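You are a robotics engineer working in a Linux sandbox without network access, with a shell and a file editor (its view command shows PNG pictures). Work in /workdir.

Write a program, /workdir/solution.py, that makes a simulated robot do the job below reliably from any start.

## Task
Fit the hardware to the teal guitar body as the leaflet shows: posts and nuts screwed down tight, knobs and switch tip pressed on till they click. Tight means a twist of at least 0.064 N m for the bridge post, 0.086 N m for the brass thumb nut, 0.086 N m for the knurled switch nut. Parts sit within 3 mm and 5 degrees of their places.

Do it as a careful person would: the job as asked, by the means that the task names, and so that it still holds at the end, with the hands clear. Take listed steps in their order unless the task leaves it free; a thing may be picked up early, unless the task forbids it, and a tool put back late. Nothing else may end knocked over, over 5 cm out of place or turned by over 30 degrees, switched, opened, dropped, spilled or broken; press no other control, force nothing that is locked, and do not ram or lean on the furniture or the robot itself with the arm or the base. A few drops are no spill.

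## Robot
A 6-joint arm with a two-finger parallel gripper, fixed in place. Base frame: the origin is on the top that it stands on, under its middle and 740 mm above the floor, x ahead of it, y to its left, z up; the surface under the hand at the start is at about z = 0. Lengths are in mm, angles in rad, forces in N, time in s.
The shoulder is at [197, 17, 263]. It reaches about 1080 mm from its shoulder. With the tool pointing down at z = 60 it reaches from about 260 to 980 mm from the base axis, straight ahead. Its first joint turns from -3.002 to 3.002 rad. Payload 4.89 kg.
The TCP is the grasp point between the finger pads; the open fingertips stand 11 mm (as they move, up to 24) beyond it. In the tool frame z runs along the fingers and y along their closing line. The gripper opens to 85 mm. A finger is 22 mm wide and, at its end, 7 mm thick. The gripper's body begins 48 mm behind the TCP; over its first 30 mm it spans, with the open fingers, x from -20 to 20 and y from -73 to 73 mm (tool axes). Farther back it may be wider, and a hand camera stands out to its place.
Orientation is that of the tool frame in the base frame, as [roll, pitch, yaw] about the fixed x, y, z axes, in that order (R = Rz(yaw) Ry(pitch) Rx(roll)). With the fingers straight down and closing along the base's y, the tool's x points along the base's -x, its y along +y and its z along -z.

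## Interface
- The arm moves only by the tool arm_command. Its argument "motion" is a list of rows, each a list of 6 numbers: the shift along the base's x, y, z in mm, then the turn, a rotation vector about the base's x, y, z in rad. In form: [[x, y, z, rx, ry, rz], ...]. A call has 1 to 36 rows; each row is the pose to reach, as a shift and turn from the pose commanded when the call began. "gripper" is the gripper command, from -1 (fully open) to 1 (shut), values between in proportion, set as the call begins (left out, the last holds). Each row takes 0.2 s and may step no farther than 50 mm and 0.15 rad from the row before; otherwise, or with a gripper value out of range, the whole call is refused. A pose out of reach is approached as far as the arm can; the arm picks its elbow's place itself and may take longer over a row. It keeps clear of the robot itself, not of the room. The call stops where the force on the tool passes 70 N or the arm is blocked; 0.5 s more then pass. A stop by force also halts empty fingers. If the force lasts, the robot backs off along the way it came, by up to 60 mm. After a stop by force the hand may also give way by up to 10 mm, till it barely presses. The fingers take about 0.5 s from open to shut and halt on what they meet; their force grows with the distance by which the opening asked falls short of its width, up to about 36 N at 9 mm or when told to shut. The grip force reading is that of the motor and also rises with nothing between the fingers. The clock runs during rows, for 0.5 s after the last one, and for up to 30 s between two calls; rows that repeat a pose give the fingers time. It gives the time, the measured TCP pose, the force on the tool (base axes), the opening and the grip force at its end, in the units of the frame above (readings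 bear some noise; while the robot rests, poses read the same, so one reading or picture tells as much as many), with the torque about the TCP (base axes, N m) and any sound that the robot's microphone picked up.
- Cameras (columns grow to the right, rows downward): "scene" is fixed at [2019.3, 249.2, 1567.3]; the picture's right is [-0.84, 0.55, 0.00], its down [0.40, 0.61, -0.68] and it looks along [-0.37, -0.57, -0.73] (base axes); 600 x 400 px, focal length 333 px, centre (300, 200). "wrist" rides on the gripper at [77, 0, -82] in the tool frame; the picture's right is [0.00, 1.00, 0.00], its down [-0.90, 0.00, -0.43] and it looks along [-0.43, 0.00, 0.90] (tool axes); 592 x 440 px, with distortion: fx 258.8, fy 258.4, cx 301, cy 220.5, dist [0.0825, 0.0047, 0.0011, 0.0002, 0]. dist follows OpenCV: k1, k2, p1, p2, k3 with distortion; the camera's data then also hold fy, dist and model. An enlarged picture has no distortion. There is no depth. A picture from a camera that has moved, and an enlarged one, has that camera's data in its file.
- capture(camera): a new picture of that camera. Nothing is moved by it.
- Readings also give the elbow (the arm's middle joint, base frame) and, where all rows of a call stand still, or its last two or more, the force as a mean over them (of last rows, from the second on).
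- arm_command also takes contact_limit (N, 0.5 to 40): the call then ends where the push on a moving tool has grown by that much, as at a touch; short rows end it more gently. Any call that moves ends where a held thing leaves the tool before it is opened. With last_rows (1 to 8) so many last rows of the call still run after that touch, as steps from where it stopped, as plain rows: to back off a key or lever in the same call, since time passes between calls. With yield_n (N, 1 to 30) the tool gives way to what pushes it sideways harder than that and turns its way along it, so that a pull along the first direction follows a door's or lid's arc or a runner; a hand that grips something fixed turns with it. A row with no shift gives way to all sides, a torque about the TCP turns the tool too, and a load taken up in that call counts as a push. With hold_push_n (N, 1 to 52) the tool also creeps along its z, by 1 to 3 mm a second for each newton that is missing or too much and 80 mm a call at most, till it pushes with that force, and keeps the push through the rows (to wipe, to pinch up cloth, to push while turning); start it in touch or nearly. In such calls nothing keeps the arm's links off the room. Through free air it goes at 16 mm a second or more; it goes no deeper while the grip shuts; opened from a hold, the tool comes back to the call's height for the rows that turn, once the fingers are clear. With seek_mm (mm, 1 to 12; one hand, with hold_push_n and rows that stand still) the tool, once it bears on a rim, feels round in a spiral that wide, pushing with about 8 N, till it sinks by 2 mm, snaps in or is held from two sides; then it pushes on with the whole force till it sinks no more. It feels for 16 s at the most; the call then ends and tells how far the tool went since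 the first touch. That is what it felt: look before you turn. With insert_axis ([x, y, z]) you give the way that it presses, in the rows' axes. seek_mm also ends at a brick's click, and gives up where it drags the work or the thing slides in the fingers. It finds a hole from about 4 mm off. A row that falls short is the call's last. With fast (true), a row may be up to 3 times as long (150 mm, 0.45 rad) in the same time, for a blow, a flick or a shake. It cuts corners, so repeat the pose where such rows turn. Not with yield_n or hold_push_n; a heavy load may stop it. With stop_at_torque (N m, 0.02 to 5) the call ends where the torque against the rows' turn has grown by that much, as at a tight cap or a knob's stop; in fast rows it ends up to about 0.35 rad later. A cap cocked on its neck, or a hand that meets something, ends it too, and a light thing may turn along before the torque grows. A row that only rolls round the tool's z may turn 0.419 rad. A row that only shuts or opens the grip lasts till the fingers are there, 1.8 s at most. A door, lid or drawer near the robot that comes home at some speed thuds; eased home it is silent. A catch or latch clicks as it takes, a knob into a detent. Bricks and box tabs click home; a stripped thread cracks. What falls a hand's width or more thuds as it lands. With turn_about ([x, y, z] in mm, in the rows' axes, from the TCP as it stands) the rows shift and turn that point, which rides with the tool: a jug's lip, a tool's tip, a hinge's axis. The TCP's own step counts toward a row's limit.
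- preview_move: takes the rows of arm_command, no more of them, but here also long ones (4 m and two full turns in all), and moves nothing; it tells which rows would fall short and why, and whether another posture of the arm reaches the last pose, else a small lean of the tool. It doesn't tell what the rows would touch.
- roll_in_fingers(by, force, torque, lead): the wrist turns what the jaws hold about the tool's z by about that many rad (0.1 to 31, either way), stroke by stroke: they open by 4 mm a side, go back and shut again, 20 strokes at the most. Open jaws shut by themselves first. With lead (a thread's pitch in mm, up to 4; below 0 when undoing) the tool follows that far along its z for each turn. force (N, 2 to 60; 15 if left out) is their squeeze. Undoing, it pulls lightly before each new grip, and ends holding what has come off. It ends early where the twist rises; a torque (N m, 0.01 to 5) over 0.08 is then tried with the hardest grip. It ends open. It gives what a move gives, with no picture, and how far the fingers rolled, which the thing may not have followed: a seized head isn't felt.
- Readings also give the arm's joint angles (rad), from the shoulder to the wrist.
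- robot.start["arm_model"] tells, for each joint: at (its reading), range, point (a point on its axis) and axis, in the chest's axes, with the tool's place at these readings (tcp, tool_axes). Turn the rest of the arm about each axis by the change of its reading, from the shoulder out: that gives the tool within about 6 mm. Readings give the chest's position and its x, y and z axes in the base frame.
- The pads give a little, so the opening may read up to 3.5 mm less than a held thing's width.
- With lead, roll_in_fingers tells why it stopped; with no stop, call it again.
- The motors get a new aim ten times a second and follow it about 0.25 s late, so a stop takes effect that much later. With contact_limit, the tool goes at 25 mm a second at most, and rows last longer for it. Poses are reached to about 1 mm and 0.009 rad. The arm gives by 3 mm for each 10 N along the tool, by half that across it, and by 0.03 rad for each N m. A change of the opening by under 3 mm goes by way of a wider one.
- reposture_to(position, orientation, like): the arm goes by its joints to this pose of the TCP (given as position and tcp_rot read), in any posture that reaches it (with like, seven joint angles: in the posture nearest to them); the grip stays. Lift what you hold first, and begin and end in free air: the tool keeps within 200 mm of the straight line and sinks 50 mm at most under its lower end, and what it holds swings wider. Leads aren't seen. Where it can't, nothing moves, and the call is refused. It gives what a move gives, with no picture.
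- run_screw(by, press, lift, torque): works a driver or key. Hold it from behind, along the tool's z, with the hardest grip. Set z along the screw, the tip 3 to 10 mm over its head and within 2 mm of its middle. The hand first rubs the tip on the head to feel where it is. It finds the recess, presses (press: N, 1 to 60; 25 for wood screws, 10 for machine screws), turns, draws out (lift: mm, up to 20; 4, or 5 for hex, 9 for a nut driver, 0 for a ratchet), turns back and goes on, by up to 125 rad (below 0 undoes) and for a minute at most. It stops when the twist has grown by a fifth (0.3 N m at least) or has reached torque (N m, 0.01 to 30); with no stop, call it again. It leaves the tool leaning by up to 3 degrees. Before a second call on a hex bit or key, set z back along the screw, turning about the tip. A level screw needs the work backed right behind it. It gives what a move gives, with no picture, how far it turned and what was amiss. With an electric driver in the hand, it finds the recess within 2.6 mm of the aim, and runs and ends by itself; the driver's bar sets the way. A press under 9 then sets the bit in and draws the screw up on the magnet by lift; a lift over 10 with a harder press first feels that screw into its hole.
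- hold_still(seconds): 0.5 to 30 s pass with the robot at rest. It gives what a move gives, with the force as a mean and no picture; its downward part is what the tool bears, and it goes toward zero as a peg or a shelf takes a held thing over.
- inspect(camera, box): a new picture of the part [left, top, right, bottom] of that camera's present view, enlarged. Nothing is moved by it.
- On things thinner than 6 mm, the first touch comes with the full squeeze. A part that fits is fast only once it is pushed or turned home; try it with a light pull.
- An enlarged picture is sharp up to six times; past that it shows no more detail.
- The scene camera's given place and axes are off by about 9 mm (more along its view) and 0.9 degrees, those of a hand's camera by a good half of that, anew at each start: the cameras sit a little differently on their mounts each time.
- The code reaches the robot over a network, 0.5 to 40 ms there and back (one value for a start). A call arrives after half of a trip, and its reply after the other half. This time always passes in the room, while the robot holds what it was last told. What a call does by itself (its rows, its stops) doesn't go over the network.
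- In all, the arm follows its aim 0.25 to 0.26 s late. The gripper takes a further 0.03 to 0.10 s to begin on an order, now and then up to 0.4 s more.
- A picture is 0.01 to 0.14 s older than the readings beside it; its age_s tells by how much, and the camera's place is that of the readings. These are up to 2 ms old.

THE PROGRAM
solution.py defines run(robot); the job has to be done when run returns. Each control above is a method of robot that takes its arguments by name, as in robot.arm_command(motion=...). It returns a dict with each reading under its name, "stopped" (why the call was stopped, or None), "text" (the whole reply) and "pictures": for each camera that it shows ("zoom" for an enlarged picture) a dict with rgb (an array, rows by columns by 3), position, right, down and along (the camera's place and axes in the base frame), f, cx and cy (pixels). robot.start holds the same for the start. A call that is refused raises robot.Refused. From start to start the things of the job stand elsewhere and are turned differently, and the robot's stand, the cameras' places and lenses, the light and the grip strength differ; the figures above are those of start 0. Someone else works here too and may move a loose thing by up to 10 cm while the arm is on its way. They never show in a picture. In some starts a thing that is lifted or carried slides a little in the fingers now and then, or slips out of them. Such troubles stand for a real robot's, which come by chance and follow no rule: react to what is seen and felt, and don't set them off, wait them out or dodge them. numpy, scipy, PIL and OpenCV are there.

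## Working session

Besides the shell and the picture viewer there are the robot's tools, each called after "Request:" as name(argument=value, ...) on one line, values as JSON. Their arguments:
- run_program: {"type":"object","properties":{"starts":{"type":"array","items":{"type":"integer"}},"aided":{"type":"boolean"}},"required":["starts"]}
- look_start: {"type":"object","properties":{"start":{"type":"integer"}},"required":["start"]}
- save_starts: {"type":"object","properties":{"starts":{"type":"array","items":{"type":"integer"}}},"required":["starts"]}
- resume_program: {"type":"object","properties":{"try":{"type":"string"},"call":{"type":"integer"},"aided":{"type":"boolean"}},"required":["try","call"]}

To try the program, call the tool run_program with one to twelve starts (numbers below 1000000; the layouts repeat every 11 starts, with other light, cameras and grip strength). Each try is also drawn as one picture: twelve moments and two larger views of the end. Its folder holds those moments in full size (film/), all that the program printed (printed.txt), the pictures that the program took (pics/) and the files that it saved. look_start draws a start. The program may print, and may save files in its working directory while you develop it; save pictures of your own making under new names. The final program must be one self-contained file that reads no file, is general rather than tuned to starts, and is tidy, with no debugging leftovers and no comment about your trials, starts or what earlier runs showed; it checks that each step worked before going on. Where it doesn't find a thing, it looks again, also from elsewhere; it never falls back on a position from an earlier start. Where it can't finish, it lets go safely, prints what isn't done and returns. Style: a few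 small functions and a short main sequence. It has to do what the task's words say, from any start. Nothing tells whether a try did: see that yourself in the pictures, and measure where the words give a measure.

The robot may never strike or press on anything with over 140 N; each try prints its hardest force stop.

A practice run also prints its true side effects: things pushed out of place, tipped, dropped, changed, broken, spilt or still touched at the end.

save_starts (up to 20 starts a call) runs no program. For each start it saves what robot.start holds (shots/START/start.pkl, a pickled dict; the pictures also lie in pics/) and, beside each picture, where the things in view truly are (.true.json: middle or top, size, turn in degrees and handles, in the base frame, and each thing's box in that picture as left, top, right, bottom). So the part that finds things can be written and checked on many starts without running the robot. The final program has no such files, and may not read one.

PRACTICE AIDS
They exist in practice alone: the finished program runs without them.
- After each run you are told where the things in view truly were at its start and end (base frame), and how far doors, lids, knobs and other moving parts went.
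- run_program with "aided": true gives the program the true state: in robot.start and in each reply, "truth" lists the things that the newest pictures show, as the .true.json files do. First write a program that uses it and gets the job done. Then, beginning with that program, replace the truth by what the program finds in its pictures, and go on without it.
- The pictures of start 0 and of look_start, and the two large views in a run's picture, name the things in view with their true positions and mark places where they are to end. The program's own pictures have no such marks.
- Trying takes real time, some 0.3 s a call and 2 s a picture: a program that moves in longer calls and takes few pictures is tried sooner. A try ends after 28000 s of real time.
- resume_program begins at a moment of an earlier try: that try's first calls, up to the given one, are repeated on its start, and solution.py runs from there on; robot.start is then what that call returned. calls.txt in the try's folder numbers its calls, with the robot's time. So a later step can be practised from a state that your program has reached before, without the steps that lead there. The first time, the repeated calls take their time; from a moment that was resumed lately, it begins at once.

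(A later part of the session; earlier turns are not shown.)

Request:
run_program(starts=[121,122,123,125,128,130], aided=true)

```text
start 121: the program ran to its end; ended at 1704 s after 771 calls; force stops 0; side effects: none; picture: runs/025_start121/film.png
truly, at the start (base frame, mm): black pickup middle [426.0, -169.0, 11.0], turned 95.0 degrees; wide pickup ring middle [313.0, -147.0, 4.0], turned 88.0 degrees; slim white pickup middle [452.0, -58.0, 11.0], turned 97.0 degrees; slim pickup ring middle [341.0, -81.0, 4.0], turned 97.0 degrees; silver pickup middle [425.0, 6.0, 11.0], turned 87.0 degrees; wide pickup ring middle [296.0, -17.0, 4.0], turned 82.0 degrees; tailpiece middle [397.0, -754.0, 6.0], turned 71.0 degrees; teal guitar body middle [312.0, -429.0, 35.0], turned 90.0 degrees; switch parts holder middle [193.0, -74.0, 12.0], turned 86.0 degrees
truly, at the end (base frame, mm): black pickup middle [426.0, -169.0, 11.0], turned 95.0 degrees; wide pickup ring middle [313.0, -147.0, 4.0], turned 88.0 degrees; slim white pickup middle [452.0, -58.0, 11.0], turned 97.0 degrees; slim pickup ring middle [341.0, -81.0, 4.0], turned 97.0 degrees; silver pickup middle [425.0, 6.0, 11.0], turned 87.0 degrees; wide pickup ring middle [296.0, -17.0, 4.0], turned 82.0 degrees; saddle bridge middle [423.0, -689.0, 6.0], turned 98.0 degrees; tailpiece middle [397.0, -754.0, 6.0], turned 71.0 degrees; jack cup middle [375.0, -813.0, 13.0], turned 147.0 degrees; switch disc middle [190.0, -116.0, 21.0], turned 86.0 degrees; control knob middle [304.0, -681.0, 8.0], turned 89.0 degrees; knurled switch nut middle [193.0, -68.0, 16.0], turned 86.0 degrees; switch tip middle [230.0, -294.0, 68.0], turned 83.0 degrees; teal guitar body middle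 [312.0, -429.0, 35.0], turned 90.0 degrees; leaflet middle [19.0, -475.0, 133.0], turned 74.0 degrees
.........................................................................................................................................................................................................................................................................................................................................................................................................................................................................................................................................................................................................................................................................................................................................................................................................................................................................................................................................................................................................................................................................................................................................................................................................................................................................................................................................................................................................................................................................................................................................................................................................................................................................................................................................................................................................................................................................................................................................................................................................................................................................................................................................................................................................................................................................................................................................................................................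..........................................................................................................................................................................................................

start 122: the program ran to its end; ended at 1376 s after 639 calls; force stops 0; side effects: none; picture: runs/025_start122/film.png
truly, at the start (base frame, mm): black pickup middle [450.0, -164.0, 11.0], turned 98.0 degrees; wide pickup ring middle [279.0, -172.0, 4.0], turned 76.0 degrees; slim white pickup middle [455.0, -116.0, 11.0], turned 88.0 degrees; slim pickup ring middle [309.0, -81.0, 4.0], turned 92.0 degrees; silver pickup middle [438.0, 11.0, 11.0], turned 108.0 degrees; wide pickup ring middle [292.0, 0.0, 4.0], turned 121.0 degrees; saddle bridge middle [389.0, -696.0, 6.0], turned 111.0 degrees; tailpiece middle [404.0, -746.0, 6.0], turned 93.0 degrees; jack cup middle [398.0, -826.0, 13.0], turned 67.0 degrees; switch disc middle [181.0, -119.0, 21.0], turned 89.0 degrees; bridge post middle [126.0, -752.0, 19.0], turned 66.0 degrees; bridge post middle [141.0, -713.0, 19.0], turned 66.0 degrees; brass thumb nut middle [113.0, -792.0, 21.0], turned 70.0 degrees; control knob middle [261.0, -702.0, 8.0], turned 54.0 degrees; control knob middle [208.0, -673.0, 8.0], turned 117.0 degrees; control knob middle [326.0, -791.0, 8.0], turned 107.0 degrees
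truly, at the end (base frame, mm): black pickup middle [450.0, -164.0, 11.0], turned 98.0 degrees; wide pickup ring middle [279.0, -172.0, 4.0], turned 76.0 degrees; slim white pickup middle [455.0, -116.0, 11.0], turned 88.0 degrees; slim pickup ring middle [309.0, -81.0, 4.0], turned 92.0 degrees; silver pickup middle [438.0, 11.0, 11.0], turned 108.0 degrees; wide pickup ring middle [292.0, 0.0, 4.0], turned 121.0 degrees; saddle bridge middle [389.0, -696.0, 6.0], turned 111.0 degrees; tailpiece middle [404.0, -746.0, 6.0], turned 93.0 degrees; switch disc middle [181.0, -119.0, 21.0], turned 89.0 degrees; control knob middle [326.0, -791.0, 8.0], turned 107.0 degrees; knurled switch nut middle [182.0, -71.0, 16.0], turned 89.0 degrees; switch tip middle [230.0, -294.0, 68.0], turned 88.0 degrees; teal guitar body middle [312.0, -429.0, 35.0], turned 90.0 degrees; leaflet middle [9.0, -483.0, 133.0], turned 95.0 degrees
.....................................................................................................................................................................................................................................................................................................................................................................................................................................................................................................................................................................................................................................................................................................................................................................................................................................................................................................................................................................................................................................................................................................................................................................................................................................................................................................................................................................................................................................................................................................................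..............................................................................................................................................................................................................................................................................................................................................................................................................................................................................................................................................................................................................................................................................................................................................................................................................................................................................................................................................................................................................................................................................

start 123: the program ran to its end; ended at 849 s after 641 calls; force stops 0; side effects: none; picture: runs/025_start123/film.png
truly, at the start (base frame, mm): black pickup middle [435.0, -162.0, 11.0], turned 91.0 degrees; wide pickup ring middle [287.0, -148.0, 4.0], turned 95.0 degrees; slim white pickup middle [436.0, -97.0, 11.0], turned 78.0 degrees; silver pickup middle [450.0, -10.0, 11.0], turned 107.0 degrees; wide pickup ring middle [326.0, 19.0, 4.0], turned 107.0 degrees; saddle bridge middle [422.0, -677.0, 6.0], turned 72.0 degrees; tailpiece middle [394.0, -755.0, 6.0], turned 70.0 degrees; jack cup middle [426.0, -851.0, 13.0], turned 68.0 degrees; bridge post middle [106.0, -748.0, 19.0], turned 110.0 degrees; bridge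 post middle [91.0, -708.0, 19.0], turned 110.0 degrees; brass thumb nut middle [121.0, -787.0, 21.0], turned 110.0 degrees; brass thumb nut middle [135.0, -826.0, 21.0], turned 110.0 degrees; control knob middle [246.0, -690.0, 8.0], turned 103.0 degrees; control knob middle [300.0, -675.0, 8.0], turned 62.0 degrees; control knob middle [295.0, -732.0, 8.0], turned 55.0 degrees; control knob middle [348.0, -817.0, 8.0], turned 120.0 degrees
truly, at the end (base frame, mm): black pickup middle [435.0, -162.0, 11.0], turned 91.0 degrees; wide pickup ring middle [287.0, -148.0, 4.0], turned 95.0 degrees; slim white pickup middle [436.0, -97.0, 11.0], turned 78.0 degrees; slim pickup ring middle [301.0, -68.0, 4.0], turned 110.0 degrees; silver pickup middle [450.0, -10.0, 11.0], turned 107.0 degrees; wide pickup ring middle [326.0, 19.0, 4.0], turned 107.0 degrees; tailpiece middle [394.0, -755.0, 6.0], turned 70.0 degrees; switch tip middle [356.0, 137.0, 5.0], turned -51.0 degrees; switch parts holder middle [176.0, -70.0, 12.0], turned 76.0 degrees
...................................................................................................................................................................................................................................................................................................................................................................................................................................................................................................................................................................................................................................................................................................................................................................................................................................................................................................................................................................................................................................................................................................................................................................................................................................................................................................................................................................................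................................................................................................................................................................................................................................................................................................................................................................................................................................................................................................................................................................................................................................................................................................................................................................................................................................................................................................................................................................................................................................................................................................................................................................................................................

start 125: the program ran to its end; ended at 931 s after 540 calls; force stops 0; side effects: none; picture: runs/025_start125/film.png
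truly, at the start (base frame, mm): black pickup middle [198.0, 405.0, 11.0], turned -172.0 degrees; wide pickup ring middle [226.0, 281.0, 4.0], turned -179.0 degrees; slim white pickup middle [130.0, 392.0, 11.0], turned -169.0 degrees; slim pickup ring middle [119.0, 289.0, 4.0], turned 178.0 degrees; silver pickup middle [50.0, 390.0, 11.0], turned -163.0 degrees; wide pickup ring middle [42.0, 267.0, 4.0], turned -176.0 degrees; saddle bridge middle [744.0, 351.0, 6.0], turned -180.0 degrees; tailpiece middle [806.0, 346.0, 6.0], turned 168.0 degrees; jack cup middle [905.0, 347.0, 13.0], turned -172.0 degrees; bridge post middle [689.0, 57.0, 19.0], turned -177.0 degrees; bridge post middle [647.0, 55.0, 19.0], turned -177.0 degrees; brass thumb nut middle [730.0, 60.0, 21.0], turned -177.0 degrees; brass thumb nut middle [772.0, 62.0, 21.0], turned -177.0 degrees; control knob middle [727.0, 271.0, 8.0], turned -174.0 degrees; control knob middle [749.0, 157.0, 8.0], turned -153.0 degrees; control knob middle [808.0, 197.0, 8.0], turned 163.0 degrees
truly, at the end (base frame, mm): black pickup middle [198.0, 405.0, 11.0], turned -172.0 degrees; wide pickup ring middle [226.0, 281.0, 4.0], turned -179.0 degrees; slim white pickup middle [130.0, 392.0, 11.0], turned -169.0 degrees; slim pickup ring middle [119.0, 289.0, 4.0], turned 178.0 degrees; silver pickup middle [50.0, 390.0, 11.0], turned -163.0 degrees; wide pickup ring middle [42.0, 267.0, 4.0], turned -176.0 degrees; saddle bridge middle [744.0, 351.0, 6.0], turned -180.0 degrees; tailpiece middle [806.0, 346.0, 6.0], turned 168.0 degrees; jack cup middle [643.0, 312.0, 35.0], turned 168.0 degrees; switch disc middle [181.0, 157.0, 21.0], turned -175.0 degrees; control knob middle [727.0, 271.0, 8.0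], turned -174.0 degrees; control knob middle [616.0, 364.0, 53.0], turned -163.0 degrees; knurled switch nut middle [133.0, 152.0, 16.0], turned -175.0 degrees; switch tip middle [-30.0, 355.0, 4.0], turned 44.0 degrees; teal guitar body middle [479.0, 262.0, 35.0], turned -180.0 degrees; leaflet middle [394.0, -26.0, 133.0], turned 179.0 degrees
..................................................................................................................................................................................................................................................................................................................................................................................................................................................................................................................................................................................................................................................................................................................................................................................................................................................................................................................................................................................................................................................................................................................................................................................................................................................................................................................................................................................................................................................................................................................................................................................................................................................................................................................................................................................................................................................................................................................................................................................................................................................................................................................................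.................................................................................................................................................................................................................................................................................................................................................................................................................................................................

start 128: the program ran to its end; ended at 437 s after 262 calls; force stops 0; side effects: none; picture: runs/025_start128/film.png
truly, at the start (base frame, mm): black pickup middle [432.0, -172.0, 11.0], turned 93.0 degrees; wide pickup ring middle [304.0, -157.0, 4.0], turned 105.0 degrees; slim white pickup middle [421.0, -95.0, 11.0], turned 57.0 degrees; slim pickup ring middle [301.0, -89.0, 4.0], turned 85.0 degrees; silver pickup middle [446.0, 14.0, 11.0], turned 79.0 degrees; wide pickup ring middle [334.0, 6.0, 4.0], turned 104.0 degrees; saddle bridge middle [435.0, -682.0, 6.0], turned 89.0 degrees; tailpiece middle [393.0, -723.0, 6.0], turned 89.0 degrees; jack cup middle [443.0, -855.0, 13.0], turned 120.0 degrees; teal guitar body middle [312.0, -429.0, 35.0], turned 90.0 degrees
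truly, at the end (base frame, mm): black pickup middle [432.0, -172.0, 11.0], turned 93.0 degrees; wide pickup ring middle [304.0, -157.0, 4.0], turned 105.0 degrees; slim white pickup middle [421.0, -95.0, 11.0], turned 57.0 degrees; slim pickup ring middle [301.0, -89.0, 4.0], turned 85.0 degrees; silver pickup middle [446.0, 14.0, 11.0], turned 79.0 degrees; wide pickup ring middle [334.0, 6.0, 4.0], turned 104.0 degrees; saddle bridge middle [435.0, -682.0, 6.0], turned 89.0 degrees; tailpiece middle [393.0, -723.0, 6.0], turned 89.0 degrees; jack cup middle [443.0, -855.0, 13.0], turned 120.0 degrees; switch disc middle [182.0, -135.0, 21.0], turned 95.0 degrees; control knob middle [340.0, -667.0, 8.0], turned 106.0 degrees; control knob middle [296.0, -739.0, 8.0], turned 79.0 degrees; control knob middle [414.0, -566.0, 53.0], turned 123.0 degrees; knurled switch nut middle [178.0, -87.0, 16.0], turned 95.0 degrees; teal guitar body middle [312.0, -429.0, 35.0], turned 90.0 degrees; leaflet middle [-4.0, -498.0, 133.0], turned 77.0 degrees
.......................................................................................................................................................................................................................................................................................................................................................................................................................................................................................................................................................................................................................................................................................................................................................................................................................................................................................................................................................................................................................................................................................................................................................................................................................................................................................................................................................................................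............................................................................................................................................................................................................................................................................................................................................................................................................................................................................................................................................................................................................................................................................................................................................................................................................................................................................................................................................................................................................................................................................................................................................................................................................

start 130: the program ran to its end; ended at 590 s after 358 calls; force stops 0; side effects: none; picture: runs/025_start130/film.png
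truly, at the start (base frame, mm): black pickup middle [418.0, -177.0, 11.0], turned 80.0 degrees; wide pickup ring middle [310.0, -162.0, 4.0], turned 90.0 degrees; slim white pickup middle [455.0, -79.0, 11.0], turned 75.0 degrees; slim pickup ring middle [343.0, -100.0, 4.0], turned 87.0 degrees; silver pickup middle [411.0, -20.0, 11.0], turned 97.0 degrees; wide pickup ring middle [310.0, -18.0, 4.0], turned 90.0 degrees; saddle bridge middle [443.0, -684.0, 6.0], turned 79.0 degrees; tailpiece middle [424.0, -734.0, 6.0], turned 92.0 degrees; switch disc middle [215.0, -107.0, 21.0], turned 108.0 degrees; bridge post middle [221.0, -775.0, 19.0], turned 82.0 degrees; brass thumb nut middle [216.0, -817.0, 21.0], turned 82.0 degrees; brass thumb nut middle [211.0, -858.0, 21.0], turned 82.0 degrees; control knob middle [323.0, -689.0, 8.0], turned 66.0 degrees; control knob middle [292.0, -812.0, 8.0], turned 85.0 degrees; leaflet middle [13.0, -505.0, 133.0], turned 85.0 degrees; post holder middle [219.0, -796.0, 11.0], turned 82.0 degrees
truly, at the end (base frame, mm): black pickup middle [418.0, -177.0, 11.0], turned 80.0 degrees; wide pickup ring middle [310.0, -162.0, 4.0], turned 90.0 degrees; slim white pickup middle [455.0, -79.0, 11.0], turned 75.0 degrees; slim pickup ring middle [343.0, -100.0, 4.0], turned 87.0 degrees; silver pickup middle [411.0, -20.0, 11.0], turned 97.0 degrees; wide pickup ring middle [310.0, -18.0, 4.0], turned 90.0 degrees; saddle bridge middle [443.0, -684.0, 6.0], turned 79.0 degrees; tailpiece middle [424.0, -734.0, 6.0], turned 92.0 degrees; jack cup middle [362.0, -594.0, 35.0], turned 75.0 degrees; switch disc middle [213.0, -105.0, 21.0], turned 110.0 degrees; control knob middle [323.0, -689.0, 8.0], turned 66.0 degrees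; control knob middle [297.0, -736.0, 8.0], turned 99.0 degrees; control knob middle [414.0, -566.0, 53.0], turned 87.0 degrees; knurled switch nut middle [199.0, -60.0, 16.0], turned 108.0 degrees; switch tip middle [230.0, -294.0, 68.0], turned 130.0 degrees; teal guitar body middle [312.0, -429.0, 35.0], turned 90.0 degrees
.......................................................................................................................................................................................................................................................................................................................................................................................................................................................................................................................................................................................................................................................................................................................................................................................................................................................................................................................................................................................................................................................................................................................................................................................................................................................................................................................................................................................................................................................................................................................................................................................................................................................................................................................................................................................................................................................................................................................................................................................................................................................................................................................................................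............................................................................................................................................................................................................................................................................................................................................................................................................................................
```

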